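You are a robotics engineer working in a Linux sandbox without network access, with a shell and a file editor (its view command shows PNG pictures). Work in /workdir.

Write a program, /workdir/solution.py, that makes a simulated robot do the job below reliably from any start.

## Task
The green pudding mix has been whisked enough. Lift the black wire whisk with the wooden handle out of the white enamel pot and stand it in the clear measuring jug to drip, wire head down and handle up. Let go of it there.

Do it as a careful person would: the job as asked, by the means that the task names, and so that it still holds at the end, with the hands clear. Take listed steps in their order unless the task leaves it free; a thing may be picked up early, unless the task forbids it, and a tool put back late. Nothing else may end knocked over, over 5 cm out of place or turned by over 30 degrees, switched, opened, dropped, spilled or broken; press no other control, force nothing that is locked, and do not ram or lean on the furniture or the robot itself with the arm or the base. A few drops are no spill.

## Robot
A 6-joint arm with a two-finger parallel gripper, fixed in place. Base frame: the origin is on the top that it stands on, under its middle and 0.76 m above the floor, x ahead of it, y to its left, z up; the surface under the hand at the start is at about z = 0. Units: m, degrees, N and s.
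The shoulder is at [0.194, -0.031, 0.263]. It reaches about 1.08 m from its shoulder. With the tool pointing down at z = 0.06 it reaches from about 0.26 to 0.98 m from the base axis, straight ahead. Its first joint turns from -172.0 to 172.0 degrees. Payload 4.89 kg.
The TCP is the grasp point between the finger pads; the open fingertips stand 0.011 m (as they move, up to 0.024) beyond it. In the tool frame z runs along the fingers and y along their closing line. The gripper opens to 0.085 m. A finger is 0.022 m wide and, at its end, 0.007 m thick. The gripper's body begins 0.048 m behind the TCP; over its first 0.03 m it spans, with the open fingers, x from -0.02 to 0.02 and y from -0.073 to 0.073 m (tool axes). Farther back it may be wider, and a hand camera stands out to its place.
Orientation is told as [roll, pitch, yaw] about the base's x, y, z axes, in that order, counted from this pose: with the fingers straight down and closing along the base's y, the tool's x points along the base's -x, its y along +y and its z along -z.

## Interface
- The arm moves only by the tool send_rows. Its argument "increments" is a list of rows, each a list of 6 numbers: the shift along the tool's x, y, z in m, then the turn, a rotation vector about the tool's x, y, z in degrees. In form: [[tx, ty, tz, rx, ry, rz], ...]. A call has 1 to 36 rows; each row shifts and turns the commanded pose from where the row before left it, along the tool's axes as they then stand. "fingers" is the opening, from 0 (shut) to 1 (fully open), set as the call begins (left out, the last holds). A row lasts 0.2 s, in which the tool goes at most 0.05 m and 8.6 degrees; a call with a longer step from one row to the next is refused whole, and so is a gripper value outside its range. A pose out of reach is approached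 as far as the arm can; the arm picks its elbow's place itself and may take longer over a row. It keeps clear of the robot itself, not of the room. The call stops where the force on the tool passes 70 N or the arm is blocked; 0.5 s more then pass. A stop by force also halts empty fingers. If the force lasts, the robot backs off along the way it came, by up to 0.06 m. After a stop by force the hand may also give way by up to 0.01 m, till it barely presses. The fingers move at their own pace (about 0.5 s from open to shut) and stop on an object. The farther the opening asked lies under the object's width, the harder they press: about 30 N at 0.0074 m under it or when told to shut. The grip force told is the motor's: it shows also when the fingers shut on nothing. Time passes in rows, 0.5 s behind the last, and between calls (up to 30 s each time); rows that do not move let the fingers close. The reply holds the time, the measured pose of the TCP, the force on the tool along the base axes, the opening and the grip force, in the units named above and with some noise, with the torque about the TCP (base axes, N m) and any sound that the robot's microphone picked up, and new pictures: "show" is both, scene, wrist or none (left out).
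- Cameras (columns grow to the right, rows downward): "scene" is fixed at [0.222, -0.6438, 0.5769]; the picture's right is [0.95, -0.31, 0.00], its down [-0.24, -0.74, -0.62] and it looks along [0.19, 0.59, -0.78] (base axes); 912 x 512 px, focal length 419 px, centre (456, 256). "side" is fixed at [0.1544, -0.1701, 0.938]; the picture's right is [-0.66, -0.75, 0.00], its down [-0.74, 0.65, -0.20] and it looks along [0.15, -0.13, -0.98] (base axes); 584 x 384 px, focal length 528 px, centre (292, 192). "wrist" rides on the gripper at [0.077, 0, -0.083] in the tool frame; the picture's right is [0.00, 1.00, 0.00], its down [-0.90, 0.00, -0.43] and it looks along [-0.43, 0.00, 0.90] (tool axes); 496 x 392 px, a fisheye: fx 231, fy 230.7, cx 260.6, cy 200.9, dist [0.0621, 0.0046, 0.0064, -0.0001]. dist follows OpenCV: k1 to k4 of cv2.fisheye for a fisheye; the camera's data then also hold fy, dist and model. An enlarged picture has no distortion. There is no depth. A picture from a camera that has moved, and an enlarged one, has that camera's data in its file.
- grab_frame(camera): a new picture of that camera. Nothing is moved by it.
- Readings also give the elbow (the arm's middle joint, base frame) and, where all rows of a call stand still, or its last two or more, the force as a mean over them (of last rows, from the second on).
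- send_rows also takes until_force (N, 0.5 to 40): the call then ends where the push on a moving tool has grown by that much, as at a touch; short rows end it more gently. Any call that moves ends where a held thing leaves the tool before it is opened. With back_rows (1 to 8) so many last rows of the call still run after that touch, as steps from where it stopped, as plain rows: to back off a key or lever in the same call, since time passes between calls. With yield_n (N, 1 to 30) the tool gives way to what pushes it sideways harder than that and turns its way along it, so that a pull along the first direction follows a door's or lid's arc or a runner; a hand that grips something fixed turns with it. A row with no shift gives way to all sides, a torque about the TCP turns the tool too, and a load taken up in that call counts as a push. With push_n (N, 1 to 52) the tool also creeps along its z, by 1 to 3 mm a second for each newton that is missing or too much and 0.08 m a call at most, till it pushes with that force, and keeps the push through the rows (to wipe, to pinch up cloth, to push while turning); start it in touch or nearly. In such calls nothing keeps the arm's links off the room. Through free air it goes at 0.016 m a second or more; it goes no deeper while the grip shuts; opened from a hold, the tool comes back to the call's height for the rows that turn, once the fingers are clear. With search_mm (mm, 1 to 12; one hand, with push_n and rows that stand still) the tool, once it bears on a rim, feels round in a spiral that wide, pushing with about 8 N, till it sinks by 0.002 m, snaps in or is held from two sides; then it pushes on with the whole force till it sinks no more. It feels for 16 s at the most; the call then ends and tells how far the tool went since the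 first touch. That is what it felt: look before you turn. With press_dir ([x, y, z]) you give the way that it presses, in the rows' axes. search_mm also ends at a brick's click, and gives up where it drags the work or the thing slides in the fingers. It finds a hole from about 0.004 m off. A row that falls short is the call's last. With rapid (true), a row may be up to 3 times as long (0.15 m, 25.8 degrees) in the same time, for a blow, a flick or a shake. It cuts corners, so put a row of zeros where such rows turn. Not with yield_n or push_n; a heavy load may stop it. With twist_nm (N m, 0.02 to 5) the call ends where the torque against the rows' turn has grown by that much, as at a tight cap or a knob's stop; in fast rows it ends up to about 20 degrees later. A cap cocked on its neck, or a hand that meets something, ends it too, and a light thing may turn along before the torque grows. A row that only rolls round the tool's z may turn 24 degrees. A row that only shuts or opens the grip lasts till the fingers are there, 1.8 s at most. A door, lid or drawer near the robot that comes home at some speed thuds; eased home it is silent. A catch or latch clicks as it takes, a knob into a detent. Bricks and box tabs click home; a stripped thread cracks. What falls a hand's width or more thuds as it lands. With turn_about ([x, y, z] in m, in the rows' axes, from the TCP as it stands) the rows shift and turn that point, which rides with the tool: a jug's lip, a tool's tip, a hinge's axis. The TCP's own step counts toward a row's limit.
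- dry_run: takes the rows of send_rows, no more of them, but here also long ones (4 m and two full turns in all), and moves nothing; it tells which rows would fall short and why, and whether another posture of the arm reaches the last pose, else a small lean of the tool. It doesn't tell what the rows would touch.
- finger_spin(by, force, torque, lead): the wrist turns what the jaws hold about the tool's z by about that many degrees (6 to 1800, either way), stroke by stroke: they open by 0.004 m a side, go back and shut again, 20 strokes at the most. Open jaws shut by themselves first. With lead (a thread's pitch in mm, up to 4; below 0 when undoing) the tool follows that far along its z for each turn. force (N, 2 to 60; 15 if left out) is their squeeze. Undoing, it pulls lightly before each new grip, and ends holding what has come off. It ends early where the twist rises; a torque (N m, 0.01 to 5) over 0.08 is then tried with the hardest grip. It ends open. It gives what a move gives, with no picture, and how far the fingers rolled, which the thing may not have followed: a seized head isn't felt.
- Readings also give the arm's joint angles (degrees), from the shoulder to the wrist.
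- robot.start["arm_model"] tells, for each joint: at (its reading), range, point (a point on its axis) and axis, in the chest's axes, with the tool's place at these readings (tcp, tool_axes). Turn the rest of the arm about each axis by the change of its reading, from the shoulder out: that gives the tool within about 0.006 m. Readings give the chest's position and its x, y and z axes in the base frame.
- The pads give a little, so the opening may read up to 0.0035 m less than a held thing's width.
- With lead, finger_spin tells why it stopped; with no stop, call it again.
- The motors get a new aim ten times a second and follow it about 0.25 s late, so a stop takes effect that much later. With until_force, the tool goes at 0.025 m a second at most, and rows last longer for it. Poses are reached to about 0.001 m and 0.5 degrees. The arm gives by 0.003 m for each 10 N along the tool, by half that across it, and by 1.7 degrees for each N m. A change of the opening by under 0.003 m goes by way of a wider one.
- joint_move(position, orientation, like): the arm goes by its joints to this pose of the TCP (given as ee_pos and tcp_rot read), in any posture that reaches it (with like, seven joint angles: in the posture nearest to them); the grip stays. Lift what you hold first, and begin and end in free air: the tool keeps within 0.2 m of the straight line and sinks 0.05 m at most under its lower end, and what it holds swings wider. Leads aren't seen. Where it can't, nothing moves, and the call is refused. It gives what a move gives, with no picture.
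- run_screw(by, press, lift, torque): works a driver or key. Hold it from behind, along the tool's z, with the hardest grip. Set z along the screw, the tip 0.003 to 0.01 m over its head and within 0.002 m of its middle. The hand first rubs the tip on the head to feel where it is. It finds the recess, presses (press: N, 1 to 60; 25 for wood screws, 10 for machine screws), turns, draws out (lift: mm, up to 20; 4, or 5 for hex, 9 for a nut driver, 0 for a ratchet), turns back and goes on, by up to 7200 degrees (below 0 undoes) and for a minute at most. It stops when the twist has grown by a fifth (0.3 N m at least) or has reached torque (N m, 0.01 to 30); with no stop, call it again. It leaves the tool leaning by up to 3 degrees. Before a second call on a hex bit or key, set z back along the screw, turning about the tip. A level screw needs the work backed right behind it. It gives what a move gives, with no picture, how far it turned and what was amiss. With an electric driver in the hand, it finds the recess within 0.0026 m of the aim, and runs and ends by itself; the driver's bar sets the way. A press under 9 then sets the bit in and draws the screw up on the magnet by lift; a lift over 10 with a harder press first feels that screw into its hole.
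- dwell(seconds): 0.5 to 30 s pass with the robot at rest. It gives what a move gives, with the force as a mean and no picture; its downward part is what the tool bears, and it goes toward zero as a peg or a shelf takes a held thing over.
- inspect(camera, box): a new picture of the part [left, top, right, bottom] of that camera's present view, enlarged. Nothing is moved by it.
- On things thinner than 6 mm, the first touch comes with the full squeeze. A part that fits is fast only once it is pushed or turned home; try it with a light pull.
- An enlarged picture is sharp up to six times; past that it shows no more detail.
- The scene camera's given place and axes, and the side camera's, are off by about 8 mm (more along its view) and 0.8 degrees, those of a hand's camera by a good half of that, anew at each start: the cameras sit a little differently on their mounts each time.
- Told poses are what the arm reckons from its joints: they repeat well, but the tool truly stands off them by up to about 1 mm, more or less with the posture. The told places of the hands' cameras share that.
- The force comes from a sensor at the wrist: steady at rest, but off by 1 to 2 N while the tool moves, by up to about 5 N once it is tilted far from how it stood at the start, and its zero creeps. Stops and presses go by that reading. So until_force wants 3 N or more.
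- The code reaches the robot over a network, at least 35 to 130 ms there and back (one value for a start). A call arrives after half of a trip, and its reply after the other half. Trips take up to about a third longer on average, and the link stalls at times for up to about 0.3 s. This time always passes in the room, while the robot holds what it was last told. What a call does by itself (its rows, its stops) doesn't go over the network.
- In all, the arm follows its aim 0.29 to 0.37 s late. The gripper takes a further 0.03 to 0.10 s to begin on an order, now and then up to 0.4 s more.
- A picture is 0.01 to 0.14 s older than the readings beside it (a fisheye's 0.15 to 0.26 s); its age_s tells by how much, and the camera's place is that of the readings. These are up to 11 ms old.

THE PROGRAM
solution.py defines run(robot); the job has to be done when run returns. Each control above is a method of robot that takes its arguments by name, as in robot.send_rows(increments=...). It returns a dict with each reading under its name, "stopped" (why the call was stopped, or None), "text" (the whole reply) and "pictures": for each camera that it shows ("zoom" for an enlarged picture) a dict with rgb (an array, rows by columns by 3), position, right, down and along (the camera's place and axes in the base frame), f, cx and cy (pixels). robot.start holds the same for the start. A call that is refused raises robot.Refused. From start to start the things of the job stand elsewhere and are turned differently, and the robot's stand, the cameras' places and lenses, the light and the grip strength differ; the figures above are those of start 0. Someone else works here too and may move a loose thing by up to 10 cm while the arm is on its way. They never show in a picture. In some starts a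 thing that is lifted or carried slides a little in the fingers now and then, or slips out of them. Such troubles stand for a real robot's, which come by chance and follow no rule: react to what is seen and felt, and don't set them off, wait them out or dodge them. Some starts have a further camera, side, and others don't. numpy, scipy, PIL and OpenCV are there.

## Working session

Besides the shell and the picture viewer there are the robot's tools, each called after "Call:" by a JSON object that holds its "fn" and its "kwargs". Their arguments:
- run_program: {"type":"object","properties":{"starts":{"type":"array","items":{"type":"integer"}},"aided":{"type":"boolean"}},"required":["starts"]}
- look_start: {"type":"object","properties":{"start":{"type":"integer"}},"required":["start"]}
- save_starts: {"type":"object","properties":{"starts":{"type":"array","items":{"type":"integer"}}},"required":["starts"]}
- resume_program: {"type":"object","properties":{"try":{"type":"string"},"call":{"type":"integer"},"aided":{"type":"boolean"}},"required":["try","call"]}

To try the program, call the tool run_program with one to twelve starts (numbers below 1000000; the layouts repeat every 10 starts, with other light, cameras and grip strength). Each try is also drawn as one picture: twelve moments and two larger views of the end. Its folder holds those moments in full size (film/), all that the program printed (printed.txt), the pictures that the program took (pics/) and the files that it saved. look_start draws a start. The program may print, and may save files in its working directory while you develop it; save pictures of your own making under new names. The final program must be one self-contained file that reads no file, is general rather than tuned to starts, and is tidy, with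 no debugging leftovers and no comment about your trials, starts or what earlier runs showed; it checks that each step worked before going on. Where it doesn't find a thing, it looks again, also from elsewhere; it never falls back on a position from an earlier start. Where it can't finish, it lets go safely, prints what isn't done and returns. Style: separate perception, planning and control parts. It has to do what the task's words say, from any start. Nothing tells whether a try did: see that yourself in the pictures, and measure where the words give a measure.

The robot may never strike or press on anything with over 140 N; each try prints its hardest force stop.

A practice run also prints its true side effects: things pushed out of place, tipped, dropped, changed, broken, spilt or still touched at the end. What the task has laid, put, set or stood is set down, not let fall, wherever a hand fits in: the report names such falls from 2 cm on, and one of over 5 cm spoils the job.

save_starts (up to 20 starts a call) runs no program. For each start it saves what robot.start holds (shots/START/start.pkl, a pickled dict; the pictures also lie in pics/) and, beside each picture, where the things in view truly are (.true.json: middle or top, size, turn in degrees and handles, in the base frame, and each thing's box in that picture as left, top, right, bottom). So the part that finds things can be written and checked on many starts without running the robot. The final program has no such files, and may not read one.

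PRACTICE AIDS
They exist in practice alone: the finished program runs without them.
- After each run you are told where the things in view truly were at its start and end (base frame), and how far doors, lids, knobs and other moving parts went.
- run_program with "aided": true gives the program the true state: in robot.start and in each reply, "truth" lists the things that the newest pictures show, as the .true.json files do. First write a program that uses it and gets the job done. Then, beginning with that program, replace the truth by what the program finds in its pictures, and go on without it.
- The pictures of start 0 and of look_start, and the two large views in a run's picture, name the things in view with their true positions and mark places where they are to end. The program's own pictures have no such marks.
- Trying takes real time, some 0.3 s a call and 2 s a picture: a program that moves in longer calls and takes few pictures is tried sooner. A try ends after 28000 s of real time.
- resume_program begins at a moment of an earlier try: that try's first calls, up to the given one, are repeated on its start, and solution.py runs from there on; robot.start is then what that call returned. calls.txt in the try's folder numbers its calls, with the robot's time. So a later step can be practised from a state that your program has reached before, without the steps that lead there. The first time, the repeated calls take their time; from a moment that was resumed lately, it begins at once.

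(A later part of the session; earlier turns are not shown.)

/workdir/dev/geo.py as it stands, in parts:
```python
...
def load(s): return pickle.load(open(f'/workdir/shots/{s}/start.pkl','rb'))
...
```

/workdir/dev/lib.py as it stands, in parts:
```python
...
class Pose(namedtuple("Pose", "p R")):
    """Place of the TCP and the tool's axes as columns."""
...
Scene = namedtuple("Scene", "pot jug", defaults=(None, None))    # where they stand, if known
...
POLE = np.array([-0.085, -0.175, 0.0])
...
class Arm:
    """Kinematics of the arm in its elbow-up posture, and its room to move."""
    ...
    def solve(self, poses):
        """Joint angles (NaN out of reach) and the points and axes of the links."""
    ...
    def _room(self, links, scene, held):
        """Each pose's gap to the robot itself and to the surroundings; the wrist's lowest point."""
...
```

```bash
cd /workdir; cat dev/p1_view.py dev/p1_mount.py dev/p1_whisk.py
```

```text
# ---------------------------------------------------------------------------------------
# Perception
# ---------------------------------------------------------------------------------------

WOOD_TINT = np.array([0.21, -0.445])         # log(red / green), log(blue / green)
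WOOD_SPREAD = np.array([0.09, 0.16])
GREY_TINT = np.array([-0.05, 0.01])
SIDE_POINTS, END_POINTS = 20, 7              # on each side and end of the handle's outline


class View:
    """One picture, or its top rows, with its camera: pinhole or fisheye."""

    def __init__(self, picture, offset=np.zeros(3), rows=None):
        self.rgb = np.asarray(picture["rgb"], np.float32)[:rows]
        self.axes = unit([picture["right"], picture["down"], picture["along"]])
        self.position = picture["position"] + offset @ self.axes
        self.focal = np.array([picture["f"], picture.get("fy") or picture["f"]])
        self.centre = np.array([picture["cx"], picture["cy"]])
        self.dist = picture.get("dist") if picture.get("model") == "fisheye" else None
        self.size = np.array(self.rgb.shape[1::-1])
        self.smooth = cv2.GaussianBlur(self.rgb, (0, 0), 0.8)
        self.value = self.smooth.max(axis=2)
        self.tint = np.log((self.smooth[..., ::2] + 2.0) / (self.smooth[..., 1:2] + 2.0))
        well_lit = (self.value > 25) & (self.value < 245)
        self.cast = self.tint[well_lit].sum(axis=0) / (well_lit.sum() + 1)

    def _bent(self, angle):
        return angle * np.polyval([*self.dist[::-1], 1.0], angle * angle)

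    def project(self, points):
        """Pixel (column, row) of each point; far outside the picture for those behind it."""
        local = (points - self.position) @ self.axes.T
        across, depth = local[..., :2], local[..., 2:]
        if self.dist is None:
            plane = across / np.maximum(depth, 1e-4)
        else:
            off = np.maximum(np.linalg.norm(across, axis=-1, keepdims=True), 1e-9)
            plane = across / off * self._bent(np.minimum(np.arctan2(off, depth), 1.6))
        return plane * self.focal + self.centre

    def rays(self, pixels):
        plane = (np.asarray(pixels, float) - self.centre) / self.focal
        if self.dist is not None:
            off = np.maximum(np.linalg.norm(plane, axis=-1, keepdims=True), 1e-9)
            angles = np.linspace(0.0, 1.5, 200)
            plane = plane / off * np.tan(np.interp(off, self._bent(angles), angles))
        return unit(np.concatenate([plane, np.ones_like(plane[..., :1])], axis=-1) @ self.axes)

    def on_plane(self, pixels, z):
        rays = self.rays(pixels)
        return self.position + rays * (z - self.position[2]) / np.minimum(rays[..., 2:], -1e-6)

    def pixel_size(self, point):
        return np.linalg.norm(point - self.position, axis=-1) / self.focal[0]

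    def shows(self, pixels, margin=2.0):
        return np.all((pixels > margin) & (pixels < self.size - margin), axis=-1)

    @staticmethod
    def sample(image, pixels):
        """The image's values at a two-dimensional array of pixels; zero outside it."""
        places = np.clip(pixels - 0.5, -9.0, 9999.0).astype(np.float32)
        return cv2.remap(image, places, None, cv2.INTER_LINEAR)

    @cached_property
    def wood(self):
        """How like the handle's wood each pixel's colour is, from 0 to 1."""
        off = (self.tint - 0.5 * self.cast - WOOD_TINT) / WOOD_SPREAD
        return np.exp(-0.5 * np.sum(off * off, axis=2)).astype(np.float32)

    @cached_property
    def wire(self):
        """How like a thin black line each pixel is, from 0 to 1."""
        value = self.rgb.max(axis=2) + 6.0
        around = cv2.morphologyEx(value, cv2.MORPH_CLOSE, cv2.getStructuringElement(cv2.MORPH_ELLIPSE, (11, 11)))
        return np.clip((0.85 - value / around) / 0.55, 0.0, 1.0)



def pad_outline():
    """Pairs of points just inside and just outside the open pads' outline, in the tool frame."""
    inner, outer, edge, tip = FULL_OPENING / 2, FULL_OPENING / 2 + 0.007, 0.011, 0.011
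    stretches = [((-edge, inner, -0.020), (-edge, inner, tip - 0.002), (0, -1, 0), 10),
                 ((0.002 - edge, inner, tip), (edge - 0.002, inner, tip), (0, -1, 0), 8),
                 ((edge, inner + 0.001, tip), (edge, outer - 0.001, tip), (0.7, 0, 0.7), 5),
                 ((edge, outer, tip - 0.002), (edge, outer, 0.0), (0, 1, 0), 5)]
    pairs = np.vstack([np.linspace(a, b, count)[:, None] + np.outer([-0.0007, 0.0007], outward)
                       for a, b, outward, count in stretches])
    return np.vstack([pairs, pairs * [1, -1, 1]])


def mount_offset(sights):
    """How far the hand camera sits from its told place, along its own axes.

    The sights are (view, pose) with the fingers open; the pads serve as the known mark.
    """
    offset = np.zeros(3)
    for step, counts in ((0.0012, (11, 11, 9)), (0.0003, (5, 5, 7))):
        trials = offset + step * np.array(list(product(*(range(-n, n + 1) for n in counts)))) * [1, 1, 2]
        merit = -0.01 * np.sum((trials / [0.005, 0.005, 0.01]) ** 2, axis=1)
        for view, pose in sights:
            points = pose.p + pad_outline().reshape(-1, 3) @ pose.R.T
            value = view.sample(view.value, view.project(points - (trials @ view.axes)[:, None])) + 10.0
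            contrast = np.log(value[:, 1::2] / value[:, ::2])
            merit += np.mean(np.tanh(np.maximum(contrast, -0.6 * contrast) / 0.6), axis=1)
        offset = trials[merit.argmax()]
    return offset


def wooden_bars(view):
    """The two ends and the half width, in pixels, of each long wood-coloured patch."""
    depth = cv2.distanceTransform((view.wood > 0.25).astype(np.uint8), cv2.DIST_L2, 5)
    depth[view.value < 15] = 0.0
    bars = []
    for _ in range(14):
        peak = np.unravel_index(depth.argmax(), depth.shape)
        half = depth[peak]
        if half < 2.2:
            break
        labels = ndimage.label(depth > 0.5 * half, np.ones((3, 3)))[0]
        core = labels == labels[peak]
        pixels = np.argwhere(core)[:, ::-1] + 0.5
        middle = pixels.mean(axis=0)
        direction = np.linalg.svd(pixels - middle, full_matrices=False)[2][0]
        spread = (pixels - middle) @ direction
        reach = np.array([spread.min() - 0.5 * half, spread.max() + 0.5 * half])
        if np.ptp(reach) > 2.8 * half:
            bars.append((middle + reach[:, None] * direction, np.percentile(depth[core], 92) + 0.5))
        depth[ndimage.maximum_filter(core, size=2 * int(half) + 1)] = 0.0
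    return bars


def whisks_on_bar(views, ends, half):
    """For either end as the butt, the whisk that fits a bar in the first of the views.

    It best rests on something, and lies on wood in the other views too.
    """
    view = views[0]
    sideways = unit((ends[1] - ends[0])[::-1] * [1, -1]) * half
    width = np.linalg.norm(np.diff(view.rays(ends.mean(axis=0) + [sideways, -sideways]), axis=0))
    first, second = view.rays(ends)
    sight, length = unit(first + second), np.linalg.norm(first - second)
    stretch, slope = (grid.reshape(-1, 1) for grid in np.meshgrid(np.linspace(-0.4, 0.4, 81),
                                                                  np.linspace(-1.3, 1.3, 101)))
    distance = 2 * HANDLE_RADIUS / width * np.exp(stretch)
    span = HANDLE_LENGTH * np.cos(slope) + 2 * HANDLE_END_RADIUS * np.abs(np.sin(slope))
    shape_misfit = ((stretch / (0.05 + 1.0 / half)) ** 2
                    + (np.log(span / distance / length) / (0.02 + 0.3 / half)) ** 2)[:, 0]
    for across in (first - second, second - first):
        axes = np.cos(slope) * unit(across) + np.sin(slope) * sight
        whisks = Whisk(view.position + distance * sight + HANDLE_LENGTH / 2 * axes, axes)
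        hovering = whisks.hovering
        misfit = (shape_misfit + np.minimum((hovering / 0.015) ** 2, 5.0 + (hovering / 0.06) ** 2)
                  + 9.0 * (hovering < -0.04) + np.interp(axes[:, 2], (-0.9, -0.75, -0.3, -0.1), (20, 2, 2, 0)))
        spines = whisks.along(np.linspace(0.0, HANDLE_LENGTH, 10)[:, None, None])
        for other in views[1:]:
            cover = other.sample(cv2.GaussianBlur(other.wood, (0, 0), half / 2), other.project(spines)).mean(axis=0)
            misfit += 30.0 * (cover[misfit < 25.0].max(initial=0.0) - cover)
        best = misfit.argmin()
        if misfit[best] < 5.0 + 5.0 * len(views):
            yield Whisk(whisks.butt[best], axes[best])


def wire_evidence(view, whisk):
    """How much of the way from the handle to the head is crossed by thin black lines."""
    distances = np.linspace(HANDLE_LENGTH + 0.015, WHISK_LENGTH - HEAD_FROM_TIP, 24)
    centres = whisk.along(distances[:, None])
    sideways = unit(np.cross(whisk.axis, centres - view.position))
    radii = np.linspace(0.012, HEAD_RADIUS, len(centres))[:, None, None]
    across = np.linspace(-1.0, 1.0, 61)[:, None]
    pixels = view.project(centres[:, None] + radii * across * sideways[:, None])
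    value = view.sample(view.rgb.max(axis=2), pixels) + 6.0
    darkness = 1.0 - value / ndimage.grey_closing(value, size=(1, 25))
    return np.mean(darkness.max(axis=1) * view.shows(pixels).all(axis=1))


def handle_outline(whisk, eye):
    """Points on the handle's outline as seen from the eye, and the outward direction at each."""
    to_eye = eye - whisk.butt
    height = to_eye @ whisk.axis
    near = to_eye - height * whisk.axis
    cosine = min(HANDLE_RADIUS / np.linalg.norm(near), 0.9)
    near = unit(near)
    side = np.cross(whisk.axis, near)
    spine = whisk.along(np.linspace(0.008, HANDLE_LENGTH - 0.008, SIDE_POINTS)[:, None])
    points, outward = [], []
    for sign in (1.0, -1.0):
        radial = cosine * near + sign * np.sqrt(1.0 - cosine ** 2) * side
        points.append(spine + HANDLE_RADIUS * radial)
        outward.append(np.tile(radial, (len(spine), 1)))
    arc = np.linspace(-0.5, 0.5, END_POINTS)[:, None]
    for distance, sign in ((0.0, 1.0), (HANDLE_LENGTH, -1.0)):
        facing = sign * (height + distance) > 0.0
        radial = np.cos(arc) * (-near if facing else near) + np.sin(arc) * side
        points.append(whisk.along(distance) + HANDLE_END_RADIUS * radial)
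        view_ray = unit(whisk.along(distance) - eye)
        outward.append(np.tile(sign * (whisk.axis - (whisk.axis @ view_ray) * view_ray), (len(arc), 1)))
    return np.vstack(points), unit(np.vstack(outward))


def find_edges(view, whisk, reach):
    """Where the wood ends, within reach of each outline point: pixel, normal and weight."""
    points, outward = handle_outline(whisk, view.position)
    pixels = view.project(points)
    normals = unit(view.project(points + 0.001 * outward) - pixels)
    lengthwise = np.abs(outward @ whisk.axis) > 0.1
    limit = np.maximum(np.where(lengthwise, 2.5, 1.0) * reach / view.pixel_size(points), 2.0)[:, None]
    pixel = np.median(view.pixel_size(points))
    sheen = int(2 * max(3.0, 0.002 / pixel))
    steps = np.arange(-2 * int(limit.max()) - 2 * sheen, 2 * int(limit.max()) + 2 * sheen + 1) / 2.0
    lines = pixels[:, None] + steps[:, None] * normals[:, None]
    light = ndimage.gaussian_filter1d(view.sample(view.rgb ** 1.6, lines), 1.4, axis=1, order=1)
    change = np.linalg.norm(light, axis=2)
    contrast = change / (view.sample(view.value, lines) + 25.0) ** 1.6
    matt = cv2.morphologyEx(view.wood, cv2.MORPH_CLOSE, np.ones((int(0.010 / pixel) | 1,) * 2))
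    wood = ndimage.uniform_filter1d(view.sample(matt, lines), sheen - 1, axis=1)
    ending = np.clip(np.roll(wood, sheen, axis=1) - 0.97 * np.roll(wood, -sheen, axis=1), 0.0, 0.5) * 2.0
    is_peak = change >= ndimage.maximum_filter1d(change, 3, axis=1)
    usable = is_peak & (np.abs(steps) <= limit) & view.shows(lines, margin=5.0)
    merit = usable * ending * contrast / (contrast + 0.02) * (1.0 - 0.3 * np.abs(steps) / limit)
    rows, best = np.arange(len(points)), np.clip((merit * np.sqrt(contrast)).argmax(axis=1), 1, len(steps) - 2)
    before, at, after = (change[rows, best + shift] for shift in (-1, 0, 1))
    offset = steps[best] + np.clip(0.25 * (after - before) / (2 * at - before - after + 1e-6), -0.5, 0.5)
    return pixels + offset[:, None] * normals, normals, merit[rows, best]


def fit_handle(views, guess, reaches=(0.010, 0.005, 0.0025, 0.0015), level=False):
    """The resting whisk near the guess whose handle fits the edges, and the share that agree.

    With level, the height of either end is about known from the guess.
    """
    middle, ends = guess.along(HANDLE_LENGTH / 2), np.array([[0.0], [HANDLE_LENGTH]])
    sideways = unit(np.cross(guess.axis, middle - views[0].position))
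    frame = np.array([np.cross(sideways, guess.axis), sideways, guess.axis])
    pixel = views[0].pixel_size(middle)
    play = np.array([0.05, 0.05, 0.05, 0.5, 0.5, 0.7 * pixel / 3, 0.004 if len(views) > 1 else 0.001])
    parts = np.tile(np.repeat([[1, 0], [0, 1], [0, 0]], (2 * SIDE_POINTS, END_POINTS, END_POINTS), axis=0),
                    (len(views), 1))

    def varied(x):
        axis = unit(guess.axis + x[3:5] @ frame[:2])
        return Whisk(middle + x[:3] @ frame + HANDLE_LENGTH / 2 * axis, axis)

    def errors(x):
        """In pixels; the last two parameters allow for sides and a butt that show a little off."""
        outlines = [view.project(handle_outline(varied(x), view.position)[0]) for view in views]
        return np.sum((np.vstack(outlines) - edges) * normals, axis=1) + parts @ x[5:] / pixel

    def residuals(x):
        whisk = varied(x)
        height = ((whisk.along(ends) - guess.along(ends))[:, 2] / 0.0007 if level
                  else 3.0 * np.arcsinh(whisk.hovering / 0.005) / len(views) ** 2)
        return np.r_[slack * np.arcsinh(errors(x) / slack) * weights, x / play, height]

    x = np.zeros(7)
    for reach in reaches:
        found = [find_edges(view, varied(x), reach) for view in views]
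        edges, normals, weights = map(np.concatenate, zip(*found))
        slack = max(0.4, 0.1 * reach / pixel)
        x = optimize.least_squares(residuals, x, x_scale=0.01, max_nfev=25).x
    shown = views[0].shows(edges, 5.0)
    agreeing = (np.abs(errors(x)) < max(0.7, 0.0008 / pixel)) & (weights > 0.15)
    return varied(x), agreeing.sum() / max(shown.sum(), 20)


def whisk_sightings(views):
    """(score from 0 to 1, roughly placed whisk) for all in the first view that could be the whisk."""
    view = views[0]
    for ends, half in wooden_bars(view):
        length = np.linalg.norm(ends[1] - ends[0])
        fill = view.sample(view.wood, np.linspace(*ends, 30)[None]).mean()
        clarity = min(length / 40.0, 1.0) * min(length / half / 7.0, 1.0) * min(fill / 0.6, 1.0)
        for whisk in whisks_on_bar(views, ends, half) if clarity > 0.2 else ():
            fitted, agreement = fit_handle(views, whisk, (0.006, 0.003))
            yield clarity * agreement * wire_evidence(view, fitted), whisk


def sight_whisk(views, ruled_out=()):
    """The whisk, roughly placed by the view that shows it best, or None."""
    sightings = [(score, whisk) for view in views for score, whisk in whisk_sightings([view])
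                 if all(flat_distance(whisk.butt, place) > 0.04 for place in ruled_out)]
    return max([(0.3, None)] + sightings, key=lambda sighting: sighting[0])[1]


def survey_whisk(views, expected):
    """The resting whisk as two views of the hand camera place it, or None."""
    guesses = [expected] + [whisk for pair in (views, views[::-1])
                            for score, whisk in whisk_sightings(pair) if score > 0.1]
    scored = [(agreement * min(max(wire_evidence(view, whisk) for view in views), 0.5), whisk)
              for whisk, agreement in (fit_handle(views, guess) for guess in guesses) if whisk.hovering > -0.025]
    return max([(0.18, None)] + scored, key=lambda option: option[0])[1]


def track_whisk(view, expected):
    """The resting whisk, if one view shows it close to where it is expected."""
    fits = [fit_handle([view], expected, reaches, level=True)
            for reaches in ((0.004, 0.002, 0.0015), (0.012, 0.005, 0.0025, 0.0015))]
    whisk, agreement = max(fits, key=lambda fit: fit[1])
    return whisk if agreement > 0.35 else None
```

```bash
cd /workdir; cat dev/p1_head.py dev/p1_jug.py dev/p1_eyes.py; cat dev/x_drop.py; cat dev/rep.py; cat dev/ed.py
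```

```text
def wire_curves(count, roll):
    """Points along each wire loop, in the frame of a whisk that is rolled by so much."""
    spans = np.sqrt(np.linalg.norm(np.diff(WIRE_LOOPS, axis=1), axis=2)).mean(axis=0)
    loops = interpolate.CubicSpline(np.r_[0.0, np.cumsum(spans)], WIRE_LOOPS, axis=1, bc_type="natural")
    return loops(np.linspace(0.03, 0.97, count) * spans.sum()) @ turn(UP, roll).T


class WireMatcher:
    """Tells how well curves in a picture run along thin black lines."""

    def __init__(self, view, blur):
        self.bends = [-blur ** 2 * ndimage.gaussian_filter(view.wire, blur, order=order)
                      for order in ((2, 0), (1, 1), (0, 2))]

    def match(self, curves, shifts=(0.0,), order=1):
        """Total over the last two axes of an array of pixels, for each sideways shift."""
        dx, dy = np.moveaxis(unit(np.gradient(curves, axis=-2)), -1, 0)
        totals = []
        for shift in shifts:
            cells = [curves[..., 1] - 0.5, curves[..., 0] - 0.5 + shift]
            yy, xy, xx = (ndimage.map_coordinates(bend, cells, order=order) for bend in self.bends)
            across = xx * dy * dy - 2 * xy * dx * dy + yy * dx * dx
            totals.append(np.sum(across - np.abs(xx + yy - across), axis=(-2, -1)))
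        return np.array(totals)


def search_head(view, grip, held):
    """Of all ways that the whisk may have swung and slid, the one that puts its loops on wires.

    Gives its own axes (as rows) and its butt in the tool frame, and its roll.
    """
    slant = np.degrees(np.arctan2(-held.axis[0], -held.axis[2]))
    butt = turn([0, 1, 0], slant).T @ held.butt * [1, 0, 1]
    butts = butt + np.arange(-0.018, 0.025, 0.006)[:, None] * UP
    rolls, shifts = np.arange(0, 360, 10), (-3.0, -1.0, 1.0, 3.0)
    curves = butts[:, None, None, None] + np.array([wire_curves(14, roll) for roll in rolls])
    matcher, options = WireMatcher(view, 1.8), []
    for trial in np.arange(slant - 27.0, slant + 18.0, 0.75):
        axes = turn([0, 1, 0], trial).T
        merit = matcher.match(view.project(grip.p + curves @ (axes @ grip.R.T)), shifts, order=0)
        shift, slide, roll = np.unravel_index(merit.argmax(), merit.shape)
        axes = turn([1, 0, 0], -0.3 * shifts[shift]).T @ axes
        options.append((merit.max(), axes, butts[slide] @ axes, rolls[roll]))
    return max(options, key=lambda option: option[0])[1:]


def fit_load(view, grip, held):
    """The whisk in the fingers as both wires and handle show it, and how clearly the wires do."""
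    frame, butt, roll = search_head(view, grip, held)
    grasped, wires = -butt @ frame[2], wire_curves(40, roll)
    play = np.array([3.0, 2.0, 30.0, 3.0, 50.0, 50.0, 0.4])

    def varied(x):
        """The whisk shifted (mm), turned (mm at its head) and rolled, and its wires' pixels."""
        axes = Rotation.from_rotvec(x[3:6] * [0.005, 0.005, 0.04]).as_matrix().T @ frame
        whisk = Whisk(butt + grasped * (frame[2] - axes[2]) + 0.001 * x[:3] @ frame, -axes[2]).carried_by(grip)
        return whisk, view.project(whisk.butt + wires @ axes @ grip.R.T)

    def cost(x):
        whisk, curves = varied(x)
        outline, outward = handle_outline(whisk, view.position)
        outline += 0.001 * x[6] * outward * (np.abs(outward @ whisk.axis) < 0.1)[:, None]
        errors = np.sum((view.project(outline) - edges) * normals, axis=1)
        return (weights @ np.log1p((errors / slack) ** 2) - 5.0 * matcher.match(curves)[0]
                + 0.5 * np.sum((x / play) ** 2))

    x = np.zeros(7)
    for blur, reach, slack in ((1.8, 0.004, 1.2), (1.1, 0.002, 0.6)):
        matcher = WireMatcher(view, blur)
        edges, normals, weights = find_edges(view, varied(x)[0], reach)
        points = handle_outline(varied(x)[0], view.position)[0]
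        weights *= view.shows(view.project(points), 5.0) & ((points - grip.p) @ grip.R[:, 2] > PAD_REACH)
        x = optimize.minimize(cost, x, method="BFGS", options=dict(eps=0.01, maxiter=25)).x
    whisk, curves = varied(x)
    return whisk, matcher.match(curves)[0] / max(view.shows(curves).sum(), 60)


def held_whisk(view, grip, held):
    """The whisk as it now sits in the fingers, in the tool frame, or None."""
    for swing in (0.0, -40.0):
        R = turn([0, 1, 0], swing)
        whisk, clarity = fit_load(view, grip, Whisk(R @ held.butt, R @ held.axis))
        if clarity > 0.07:
            return whisk.seen_from(grip)
    return None


class LevelPicture:
    """A square of a level plane as a view shows it: where its edges run and its colours fade."""

    STEP = 0.002

    def __init__(self, view, z, around, reach):
        marks = np.arange(-reach, reach, self.STEP)
        x, y = np.meshgrid(around[0] + marks, around[1] + marks)
        self.points = np.dstack([x, y, np.full_like(x, z)])
        pixels = view.project(self.points)
        steep = unit(view.position - self.points)[..., 2] > 0.35
        seen = view.shows(pixels) & steep & (view.sample(view.value, pixels) > 8.0)
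        self.seen = ndimage.minimum_filter(seen, 5).astype(np.float32)

        slopes = self._slopes(view.sample(view.rgb, pixels), 0.6)
        double = ndimage.gaussian_filter(np.sum(slopes * slopes, axis=2), 0.8)
        power = ndimage.gaussian_filter(np.sum(np.abs(slopes) ** 2, axis=2), 0.8)
        grain = np.percentile(np.r_[power[self.seen > 0], 1.0], 30) + 1.0
        crest = np.minimum(power / (ndimage.gaussian_filter(power, 2.5) + grain), 1.3)
        self.edge_strength = self.seen * crest * np.abs(double) / (power + grain)
        self.edge_normal = np.angle(double) / 2

        colourfulness = np.linalg.norm(view.tint - 0.5 * view.cast - GREY_TINT, axis=2)
        slopes = self._slopes(view.sample(colourfulness.astype(np.float32), pixels), 0.8)
        self.colouring = self.seen * slopes / np.hypot(np.abs(slopes), 0.1)

    @staticmethod
    def _slopes(image, blur):
        image = cv2.GaussianBlur(image, (0, 0), blur)
        return cv2.Sobel(image, -1, 1, 0) + 1j * cv2.Sobel(image, -1, 0, 1)

    def _round_mean(self, field, radius, order):
        """Mean over a circle round each place of the part of a field that turns with the circle."""
        half = int(radius / self.STEP) + 4
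        y, x = np.mgrid[-half:half + 1, -half:half + 1]
        ring = np.exp(-0.5 * ((np.hypot(x, y) - radius / self.STEP) / 0.8) ** 2)
        kernel = ring / ring.sum() * np.exp(1j * order * np.arctan2(y, x))
        return sum(cv2.filter2D(part(field).astype(np.float32), -1, part(kernel),
                                borderType=cv2.BORDER_CONSTANT) for part in (np.real, np.imag))

    def circle_edges(self, radius):
        """For each place: how much of a circle round it runs along an edge."""
        return sum(self._round_mean(self.edge_strength * np.exp(1j * order * self.edge_normal),
                                    radius, order) for order in (2, 4, 6)) / 3

    def circle_veil(self, radius):
        """For each place: how much of a circle round it has paler colours inside than outside."""
        return self._round_mean(self.colouring, radius, 1)

    def stroke_edges(self, start, end):
        """How much of the line between two points runs along an edge."""
        cells = (np.linspace(start, end, 12)[None, :, :2] - self.points[0, 0, :2]) / self.STEP
        rows, columns = np.clip(np.round(cells[0].T[::-1]).astype(int), 0, len(self.points) - 1)
        off = self.edge_normal[rows, columns] - np.radians(bearing(end - start) + 90.0)
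        return np.mean(self.edge_strength[rows, columns] * (np.cos(2 * off) + np.cos(4 * off))) / 2


def jug_scores(view, around, reach):
    """Places on the counter, and how well the jug's rim and floor show over each of them."""
    rim = LevelPicture(view, JUG_HEIGHT, around, reach + JUG_RIM_RADIUS)
    floor = LevelPicture(view, JUG_FLOOR, around, reach + JUG_RIM_RADIUS)
    scores = (0.45 * rim.circle_edges(JUG_RIM_RADIUS) + 0.15 * rim.circle_veil(JUG_RIM_RADIUS)
              + 0.4 * ndimage.maximum_filter(floor.circle_edges(JUG_BASE_RADIUS), 3))
    places = rim.points * [1, 1, 0]
    return places, scores * (np.abs(places - at_height(around, 0.0)).max(axis=2) < reach)


def locate_jug(view, expected, measured=False):
    """The jug's exact place in one view of the hand camera, if it shows well enough.

    In the place where it was measured before, a part of it will do.
    """
    places, scores = jug_scores(view, expected, 0.14)
    if measured:
        scores += 0.18 * (np.linalg.norm(places - expected, axis=2) < 0.008)
    best = np.unravel_index(scores.argmax(), scores.shape)
    return places[best] if scores[best] > 0.38 else None


def sight_jug(views, around, reach, least, ruled_out=()):
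    """The jug's rough place by all views together, outside the (place, radius) ruled out, or None."""
    total = 0.0
    for view in views:
        places, scores = jug_scores(view, around, reach)
        total = total + np.maximum(ndimage.maximum_filter(scores, 11) - 0.15, 0.0)
    for place, radius in ruled_out:
        total[np.linalg.norm(places - place, axis=2) < radius] = 0.0
    best = np.unravel_index(ndimage.gaussian_filter(total, 3).argmax(), total.shape)
    return places[best] if total[best] > least else None


def spout_bearing(view, centre):
    """Which way the spout points, from its two flanks and the sides of the handle opposite."""
    rim = LevelPicture(view, JUG_HEIGHT - 0.003, centre, JUG_HANDLE_REACH + 0.01)

    def evidence(spout):
        ahead, total = heading(spout), 0.0
        for sign in (1, -1):
            side = centre + sign * JUG_HANDLE_WIDTH / 2 * heading(spout + 90)
            total += rim.stroke_edges(side - (JUG_RIM_RADIUS + 0.005) * ahead,
                                      side - (JUG_HANDLE_REACH - 0.01) * ahead)
            total += rim.stroke_edges(centre + JUG_RIM_RADIUS * 1.04 * heading(spout + sign * 22),
                                      centre + JUG_SPOUT_REACH * heading(spout + sign * 3))
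        return total

    return max(range(-180, 180, 3), key=evidence)


class Eyes:
    """Takes the pictures, and learns from the open pads how the hand camera sits."""

    def __init__(self, robot):
        self.robot = robot
        self.fixed_cameras = [name for name in robot.start["pictures"] if name != "wrist"]
        self.first_views = [View(picture) for picture in robot.start["pictures"].values()]
        self.pad_sights, self.offset = [], np.zeros(3)

    def _picture(self, camera):
        return self.robot.grab_frame(camera=camera)["pictures"][camera]

    def fixed_views(self):
        return [View(self._picture(camera)) for camera in self.fixed_cameras]

    def wrist_view(self, pose, gap):
        """What the hand camera shows beyond the gripper's palm."""
        picture = self._picture("wrist")
        if len(self.pad_sights) < 3 and gap > FULL_OPENING - 0.002:
            self.pad_sights.append((View(picture), pose))
            self.offset = mount_offset(self.pad_sights)
        palm = View(picture, self.offset).project(pose.point([0.022, 0.0, -PALM_DEPTH]))
        return View(picture, self.offset, rows=int(palm[1]))
PHASES = [('pick_up', 4, 0.35), ('pick_up', 4, 0.95), ('bring_to_jug', 1, 0.5), ('bring_to_jug', 1, 0.95), ('lower_into_jug', 1, 0.95), ('pick_up', 4, 0.65), ('bring_to_jug', 1, 0.25), ('lower_into_jug', 3, 0.5)]
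STATE = dict(n=0, done=False)
def HOOK(spy, k):
    import os
    if 'phase' not in STATE:
        p = spy.start['ee_pos']
        STATE['phase'] = PHASES[int(round(abs(p[0] * 1e4) + abs(p[1] * 1e4))) % len(PHASES)]
        number = int(os.getcwd().split('start')[-1])
        if number >= 300: STATE['phase'] = PHASES[number // 10 % 10 % len(PHASES)]
        spy.say('PRINT phase', STATE['phase'])
    name, count, share = STATE['phase']
    if not STATE['done'] and spy.where() == name and 'fingers' not in k:
        STATE['n'] += 1
        if spy.job.held is not None and STATE['n'] >= count:
            STATE['done'] = True
            rows = k['increments']
            spy.r.send_rows(**dict(k, increments=rows[:max(1, int(share * len(rows)))]))
            spy.r.send_rows(increments=[[0.0] * 6] * 3, fingers=0.42)
            r = spy.r.send_rows(increments=[[0.0] * 6] * 3, fingers=0.0)
            return dict(r, stopped='dropped')
    return spy.r.send_rows(**k)
import sys,glob,re,pickle,numpy as np
for d in sorted(glob.glob('/workdir/runs/'+sys.argv[1]+'*')):
    L=open(d+'/dev.log').read().split('\n')
    sl=[re.search(r'slant ([\d.]+)',l).group(1) if 'slant' in l else 'None' for l in L if 'held_whisk' in l]
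    cl=[l.split()[-1][1:] for l in L if 'fit_load' in l]
    er=[max(map(abs,eval(re.findall(r'\[[^\[\]]*\]',l)[-1]))) for l in L if 'held_whisk' in l and l.endswith(']))')]
    js=[];ws=[]
    for f in sorted(glob.glob(d+'/*.pkl'),key=lambda f:int(f.split('/')[-1].split('_')[0])):
        k=pickle.load(open(f,'rb'))['known'];tag=f.split('/')[-1][:7]
        if 'jug' in k and (not js or np.linalg.norm(np.subtract(k['jug']['top'],js[-1][1]))>.0035): js.append((tag,k['jug']['top']))
    print(d.split('/')[-1],'slant',' '.join(sl[:9]),'| clar',min(cl,default=''),'| err',max(er,default=''),'| jug',[(t,(1e3*np.subtract(p,js[0][1]))[:2].round().tolist()) for t,p in js[1:6]],'| end',' '.join(l.split()[1][0]+(l.split('elev ')[1][:5].strip("',") if 'elev' in l else 'X')+'/'+l.split('agree ')[1][1:4] for l in L if 'agree' in l)[:200],[l[6:] for l in L if l.startswith('PRINT') and 'Done' not in l])
def sub(f,a,b):
    s=open(f).read(); assert s.count(a)==1,(f,a,s.count(a)); open(f,'w').write(s.replace(a,b))
def between(f,a,b,new):
    s=open(f).read(); i=s.index(a); j=s.index(b,i) if b else len(s); open(f,'w').write(s[:i]+new+s[j:])
```

```bash
cd /workdir; ls runs/018_start415 | head -80; ls runs/020_start415; ls runs/018_start415/film
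```

```text
00_start.pkl
01_find_whisk_wrist.pkl
02_find_whisk_scene.pkl
03_find_whisk_side.pkl
04_find_whisk_wrist.pkl
05_find_whisk_wrist.pkl
06_find_jug_wrist.pkl
07_approach_whisk_wrist.pkl
08_approach_whisk_scene.pkl
09_approach_whisk_side.pkl
10_pick_up_wrist.pkl
11_find_whisk_wrist.pkl
12_find_whisk_scene.pkl
13_find_whisk_side.pkl
14_find_whisk_wrist.pkl
15_find_whisk_wrist.pkl
16_find_jug_wrist.pkl
17_approach_whisk_wrist.pkl
18_approach_whisk_scene.pkl
19_approach_whisk_side.pkl
20_pick_up_wrist.pkl
21_find_whisk_wrist.pkl
22_find_whisk_scene.pkl
23_find_whisk_side.pkl
24_find_whisk_wrist.pkl
25_find_whisk_wrist.pkl
26_find_jug_wrist.pkl
27_approach_whisk_wrist.pkl
28_approach_whisk_scene.pkl
29_approach_whisk_side.pkl
30_pick_up_wrist.pkl
31_pick_up_wrist.pkl
32_bring_to_jug_wrist.pkl
33_lower_into_jug_wrist.pkl
34_bring_to_jug_wrist.pkl
35_lower_into_jug_wrist.pkl
36_bring_to_jug_wrist.pkl
37_bring_to_jug_wrist.pkl
38_lower_into_jug_wrist.pkl
39_bring_to_jug_wrist.pkl
calls.txt
dev.log
film
film.png
pics
printed.txt
solution.py
calls.txt
film
film.png
printed.txt
probe.pkl
solution.py
00_0s.png
01_15s.png
02_30s.png
03_51s.png
04_64s.png
05_81s.png
06_105s.png
07_121s.png
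08_143s.png
09_172s.png
10_206s.png
11_232s.png
```

```bash
cd /workdir/dev; cat > t_pole.py <<'EOF'
import pickle, numpy as np
from lib import *
start = pickle.load(open('/workdir/runs/018_start415/00_start.pkl','rb'))
arm = Arm(start)
print('shoulder', arm.shoulder, arm.side, arm.upper, arm.fore, arm.wrist, arm.tool)
print({k:v['position'] for k,v in start['pictures'].items()})
out = pickle.load(open('/workdir/runs/020_start415/probe.pkl','rb'))
for dy,dz,pose,text in out:
    if pose is None: continue
    pose = Pose(*pose)
    q, L = arm.solve([pose])
    b = arm._room(L, Scene(), None)[0]
    def fd(p): return round(float(np.hypot(p[0]-POLE[0], p[1]-POLE[1])),3)
    off = arm.side*L['across'][0]
    print(dy,dz,pose.p.round(3), q[0].round(0), 'body %.3f'%b[0], 'fore_end', L['fore_end'][0].round(3), fd(L['fore_end'][0]), 'wrist', L['wrist'][0].round(3), fd(L['wrist'][0]), 'elbow', L['elbow'][0].round(3), fd(L['elbow'][0]), fd(L['elbow'][0]+off))
print(pose.R.round(2))
EOF
python3 t_pole.py; grep -n "PRINT\|plan_placing\|short\|body" ../runs/018_start415/dev.log | head -40
```

```text
shoulder [0.06   0.     0.2631] 0.1341898356475234 0.42505350758696886 0.3919261150059232 0.09995656128341175 0.24207881766148334
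{'scene': array([ 0.2209, -0.4995,  0.5746]), 'wrist': array([ 0.3318, -0.3577,  0.3543]), 'side': array([ 0.4248, -0.5984,  1.3301])}
0.0 -0.2 [ 0.117 -0.344  0.244] [-112.   -4.  122.   91.   79. -159.] body 0.037 fore_end [-0.057 -0.296  0.501] 0.124 wrist [ 0.036 -0.428  0.456] 0.28 elbow [0.07  0.025 0.687] 0.253 0.318
0.0 -0.15 [ 0.123 -0.344  0.294] [-111.   -7.  117.   83.   79. -158.] body 0.039 fore_end [-0.052 -0.297  0.551] 0.126 wrist [ 0.042 -0.428  0.506] 0.283 elbow [0.078 0.047 0.685] 0.276 0.337
0.0 -0.1 [ 0.129 -0.344  0.344] [-110.   -9.  111.   75.   79. -157.] body 0.041 fore_end [-0.048 -0.298  0.601] 0.129 wrist [ 0.048 -0.428  0.556] 0.286 elbow [0.082 0.062 0.683] 0.29 0.35
0.0 -0.05 [ 0.129 -0.344  0.394] [-110.  -10.  104.   68.   79. -157.] body 0.041 fore_end [-0.048 -0.298  0.651] 0.129 wrist [ 0.048 -0.428  0.606] 0.286 elbow [0.085 0.069 0.682] 0.297 0.356
0.0 0.0 [ 0.129 -0.344  0.444] [-110.  -10.   97.   60.   79. -157.] body 0.041 fore_end [-0.048 -0.298  0.701] 0.129 wrist [ 0.048 -0.428  0.656] 0.286 elbow [0.085 0.07  0.682] 0.298 0.357
0.0 0.05 [ 0.129 -0.344  0.494] [-110.   -9.   89.   53.   79. -157.] body 0.041 fore_end [-0.048 -0.298  0.751] 0.129 wrist [ 0.048 -0.428  0.706] 0.286 elbow [0.083 0.065 0.683] 0.293 0.353
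0.0 0.1 [ 0.123 -0.344  0.544] [-111.   -8.   80.   46.   79. -158.] body 0.039 fore_end [-0.052 -0.297  0.801] 0.126 wrist [ 0.042 -0.428  0.756] 0.283 elbow [0.08  0.053 0.684] 0.281 0.342
0.0 0.15 [ 0.195 -0.344  0.594] [-101.   -5.   71.   41.   75. -149.] body 0.072 fore_end [-0.001 -0.313  0.848] 0.162 wrist [ 0.114 -0.428  0.806] 0.322 elbow [0.067 0.037 0.686] 0.261 0.34
-0.05 -0.2 [ 0.063 -0.394  0.244] [-115.    4.  114.   91.   81. -162.] body 0.084 fore_end [-0.102 -0.34   0.502] 0.166 wrist [-0.018 -0.478  0.456] 0.31 elbow [ 0.047 -0.028  0.687] 0.197 0.268
-0.05 -0.15 [ 0.063 -0.394  0.294] [-115.    1.  109.   83.   81. -162.] body 0.084 fore_end [-0.102 -0.34   0.552] 0.166 wrist [-0.018 -0.478  0.506] 0.31 elbow [ 0.056 -0.008  0.688] 0.218 0.284
-0.05 -0.1 [ 0.063 -0.394  0.344] [-115.   -1.  103.   75.   81. -162.] body 0.084 fore_end [-0.102 -0.34   0.602] 0.166 wrist [-0.018 -0.478  0.556] 0.31 elbow [0.062 0.005 0.688] 0.233 0.295
-0.05 -0.05 [ 0.063 -0.394  0.394] [-115.   -2.   97.   68.   81. -162.] body 0.084 fore_end [-0.102 -0.34   0.652] 0.166 wrist [-0.018 -0.478  0.606] 0.31 elbow [0.066 0.012 0.688] 0.24 0.301
-0.05 0.0 [ 0.063 -0.394  0.444] [-115.   -2.   90.   60.   81. -162.] body 0.084 fore_end [-0.102 -0.34   0.702] 0.166 wrist [-0.018 -0.478  0.656] 0.31 elbow [0.066 0.013 0.688] 0.242 0.302
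-0.05 0.05 [ 0.063 -0.394  0.494] [-115.   -1.   82.   53.   81. -162.] body 0.084 fore_end [-0.102 -0.34   0.752] 0.166 wrist [-0.018 -0.478  0.706] 0.31 elbow [0.064 0.009 0.688] 0.237 0.298
-0.05 0.1 [ 0.063 -0.394  0.544] [-115.    0.   73.   46.   81. -162.] body 0.084 fore_end [-0.102 -0.34   0.802] 0.166 wrist [-0.018 -0.478  0.756] 0.31 elbow [ 0.059 -0.002  0.688] 0.226 0.29
-0.05 0.15 [ 0.141 -0.394  0.594] [-106.    2.   64.   40.   77. -154.] body 0.098 fore_end [-0.044 -0.354  0.85 ] 0.184 wrist [ 0.06  -0.478  0.806] 0.336 elbow [ 0.057 -0.011  0.688] 0.216 0.298
-0.1 -0.2 [ 0.039 -0.444  0.244] [-115.   11.  106.   89.   81. -162.] body 0.056 fore_end [-0.126 -0.39   0.502] 0.219 wrist [-0.042 -0.528  0.456] 0.356 elbow [ 0.024 -0.075  0.68 ] 0.148 0.234
-0.1 -0.15 [ 0.039 -0.444  0.294] [-115.    9.  101.   82.   81. -162.] body 0.075 fore_end [-0.126 -0.39   0.552] 0.219 wrist [-0.042 -0.528  0.506] 0.356 elbow [ 0.033 -0.057  0.683] 0.167 0.247
-0.1 -0.1 [ 0.039 -0.444  0.344] [-115.    7.   96.   75.   81. -162.] body 0.088 fore_end [-0.126 -0.39   0.602] 0.219 wrist [-0.042 -0.528  0.556] 0.356 elbow [ 0.039 -0.044  0.685] 0.18 0.256
-0.1 -0.05 [ 0.039 -0.444  0.394] [-115.    6.   89.   67.   81. -162.] body 0.095 fore_end [-0.126 -0.39   0.652] 0.219 wrist [-0.042 -0.528  0.606] 0.356 elbow [ 0.042 -0.038  0.686] 0.187 0.261
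-0.1 0.0 [ 0.039 -0.444  0.444] [-115.    5.   82.   60.   81. -162.] body 0.096 fore_end [-0.126 -0.39   0.702] 0.219 wrist [-0.042 -0.528  0.656] 0.356 elbow [ 0.043 -0.037  0.686] 0.188 0.262
-0.1 0.05 [ 0.039 -0.444  0.494] [-115.    6.   74.   53.   81. -162.] body 0.091 fore_end [-0.126 -0.39   0.752] 0.219 wrist [-0.042 -0.528  0.706] 0.356 elbow [ 0.04  -0.042  0.686] 0.183 0.258
-0.1 0.1 [ 0.045 -0.444  0.544] [-115.    8.   65.   45.   81. -162.] body 0.081 fore_end [-0.121 -0.391  0.802] 0.219 wrist [-0.036 -0.528  0.756] 0.356 elbow [ 0.036 -0.052  0.684] 0.173 0.252
-0.1 0.15 [ 0.045 -0.444  0.594] [-115.   11.   54.   37.   81. -162.] body 0.061 fore_end [-0.121 -0.391  0.852] 0.219 wrist [-0.036 -0.528  0.806] 0.356 elbow [ 0.027 -0.071  0.681] 0.153 0.239
0.04 -0.2 [ 0.159 -0.304  0.244] [-108.  -10.  127.   91.   78. -155.] body 0.014 fore_end [-0.023 -0.262  0.5  ] 0.107 wrist [ 0.078 -0.388  0.456] 0.268 elbow [0.082 0.069 0.682] 0.296 0.358
0.04 -0.15 [ 0.165 -0.304  0.294] [-107.  -13.  122.   83.   77. -154.] body 0.018 fore_end [-0.019 -0.263  0.55 ] 0.11 wrist [ 0.084 -0.388  0.506] 0.272 elbow [0.087 0.092 0.677] 0.317 0.378
0.04 -0.1 [ 0.165 -0.304  0.344] [-107.  -15.  116.   75.   77. -154.] body 0.018 fore_end [-0.019 -0.263  0.6  ] 0.11 wrist [ 0.084 -0.388  0.556] 0.272 elbow [0.092 0.105 0.674] 0.331 0.389
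0.04 -0.05 [ 0.165 -0.304  0.394] [-107.  -16.  109.   67.   77. -154.] body 0.018 fore_end [-0.019 -0.263  0.65 ] 0.11 wrist [ 0.084 -0.388  0.606] 0.272 elbow [0.093 0.111 0.672] 0.337 0.394
0.04 0.0 [ 0.165 -0.304  0.444] [-107.  -16.  102.   60.   77. -154.] body 0.018 fore_end [-0.019 -0.263  0.7  ] 0.11 wrist [ 0.084 -0.388  0.656] 0.272 elbow [0.093 0.111 0.672] 0.337 0.394
0.04 0.05 [ 0.165 -0.304  0.494] [-107.  -15.   94.   53.   77. -154.] body 0.018 fore_end [-0.019 -0.263  0.75 ] 0.11 wrist [ 0.084 -0.388  0.706] 0.272 elbow [0.091 0.105 0.674] 0.331 0.389
0.04 0.1 [ 0.165 -0.304  0.544] [-107.  -13.   85.   46.   77. -154.] body 0.018 fore_end [-0.019 -0.263  0.8  ] 0.11 wrist [ 0.084 -0.388  0.756] 0.272 elbow [0.088 0.093 0.677] 0.319 0.379
0.04 0.15 [ 0.195 -0.304  0.594] [-102.  -10.   75.   40.   75. -150.] body 0.037 fore_end [ 0.002 -0.271  0.848] 0.129 wrist [ 0.114 -0.388  0.806] 0.291 elbow [0.076 0.075 0.681] 0.298 0.367
[[-0.63 -0.7   0.34]
 [-0.61  0.71  0.35]
 [-0.48  0.01 -0.88]]
1:PRINT phase ('pick_up', 4, 0.95)
25:PRINT Setback: the whisk is not in the fingers.
47:20 plan_placing 0.0s None
53:PRINT Setback: the grip did not suit the jug, so the whisk is back in the pot.
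75:31 plan_placing 0.2s Placing(yaw=45, lean_to=5, first_lean=np.float64(15.004087591306302), stand_off=array([ 0.00958713, -0.10958142,  0.        ]))
86:PRINT Setback: the hand was stopped on its way.
87:33 plan_placing 0.2s Placing(yaw=45, lean_to=5, first_lean=np.float64(15.025350377091726), stand_off=array([ 0.00958713, -0.10958142,  0.        ]))
98:PRINT Setback: the hand was stopped on its way.
99:35 plan_placing 0.2s Placing(yaw=45, lean_to=5, first_lean=np.float64(15.030464672554091), stand_off=array([ 0.00958713, -0.10958142,  0.        ]))
105:PRINT Setback: the hand was stopped on its way.
106:36 plan_placing 0.2s Placing(yaw=45, lean_to=5, first_lean=np.float64(14.979702373799519), stand_off=array([ 0.00958713, -0.10958142,  0.        ]))
117:PRINT Setback: the hand was stopped on its way.
118:38 plan_placing 0.2s Placing(yaw=45, lean_to=5, first_lean=np.float64(15.007230105070796), stand_off=array([ 0.00958713, -0.10958142,  0.        ]))
124:PRINT Setback: the hand was stopped on its way.
133:PRINT Not done: the whisk has not been stood in the jug.
```

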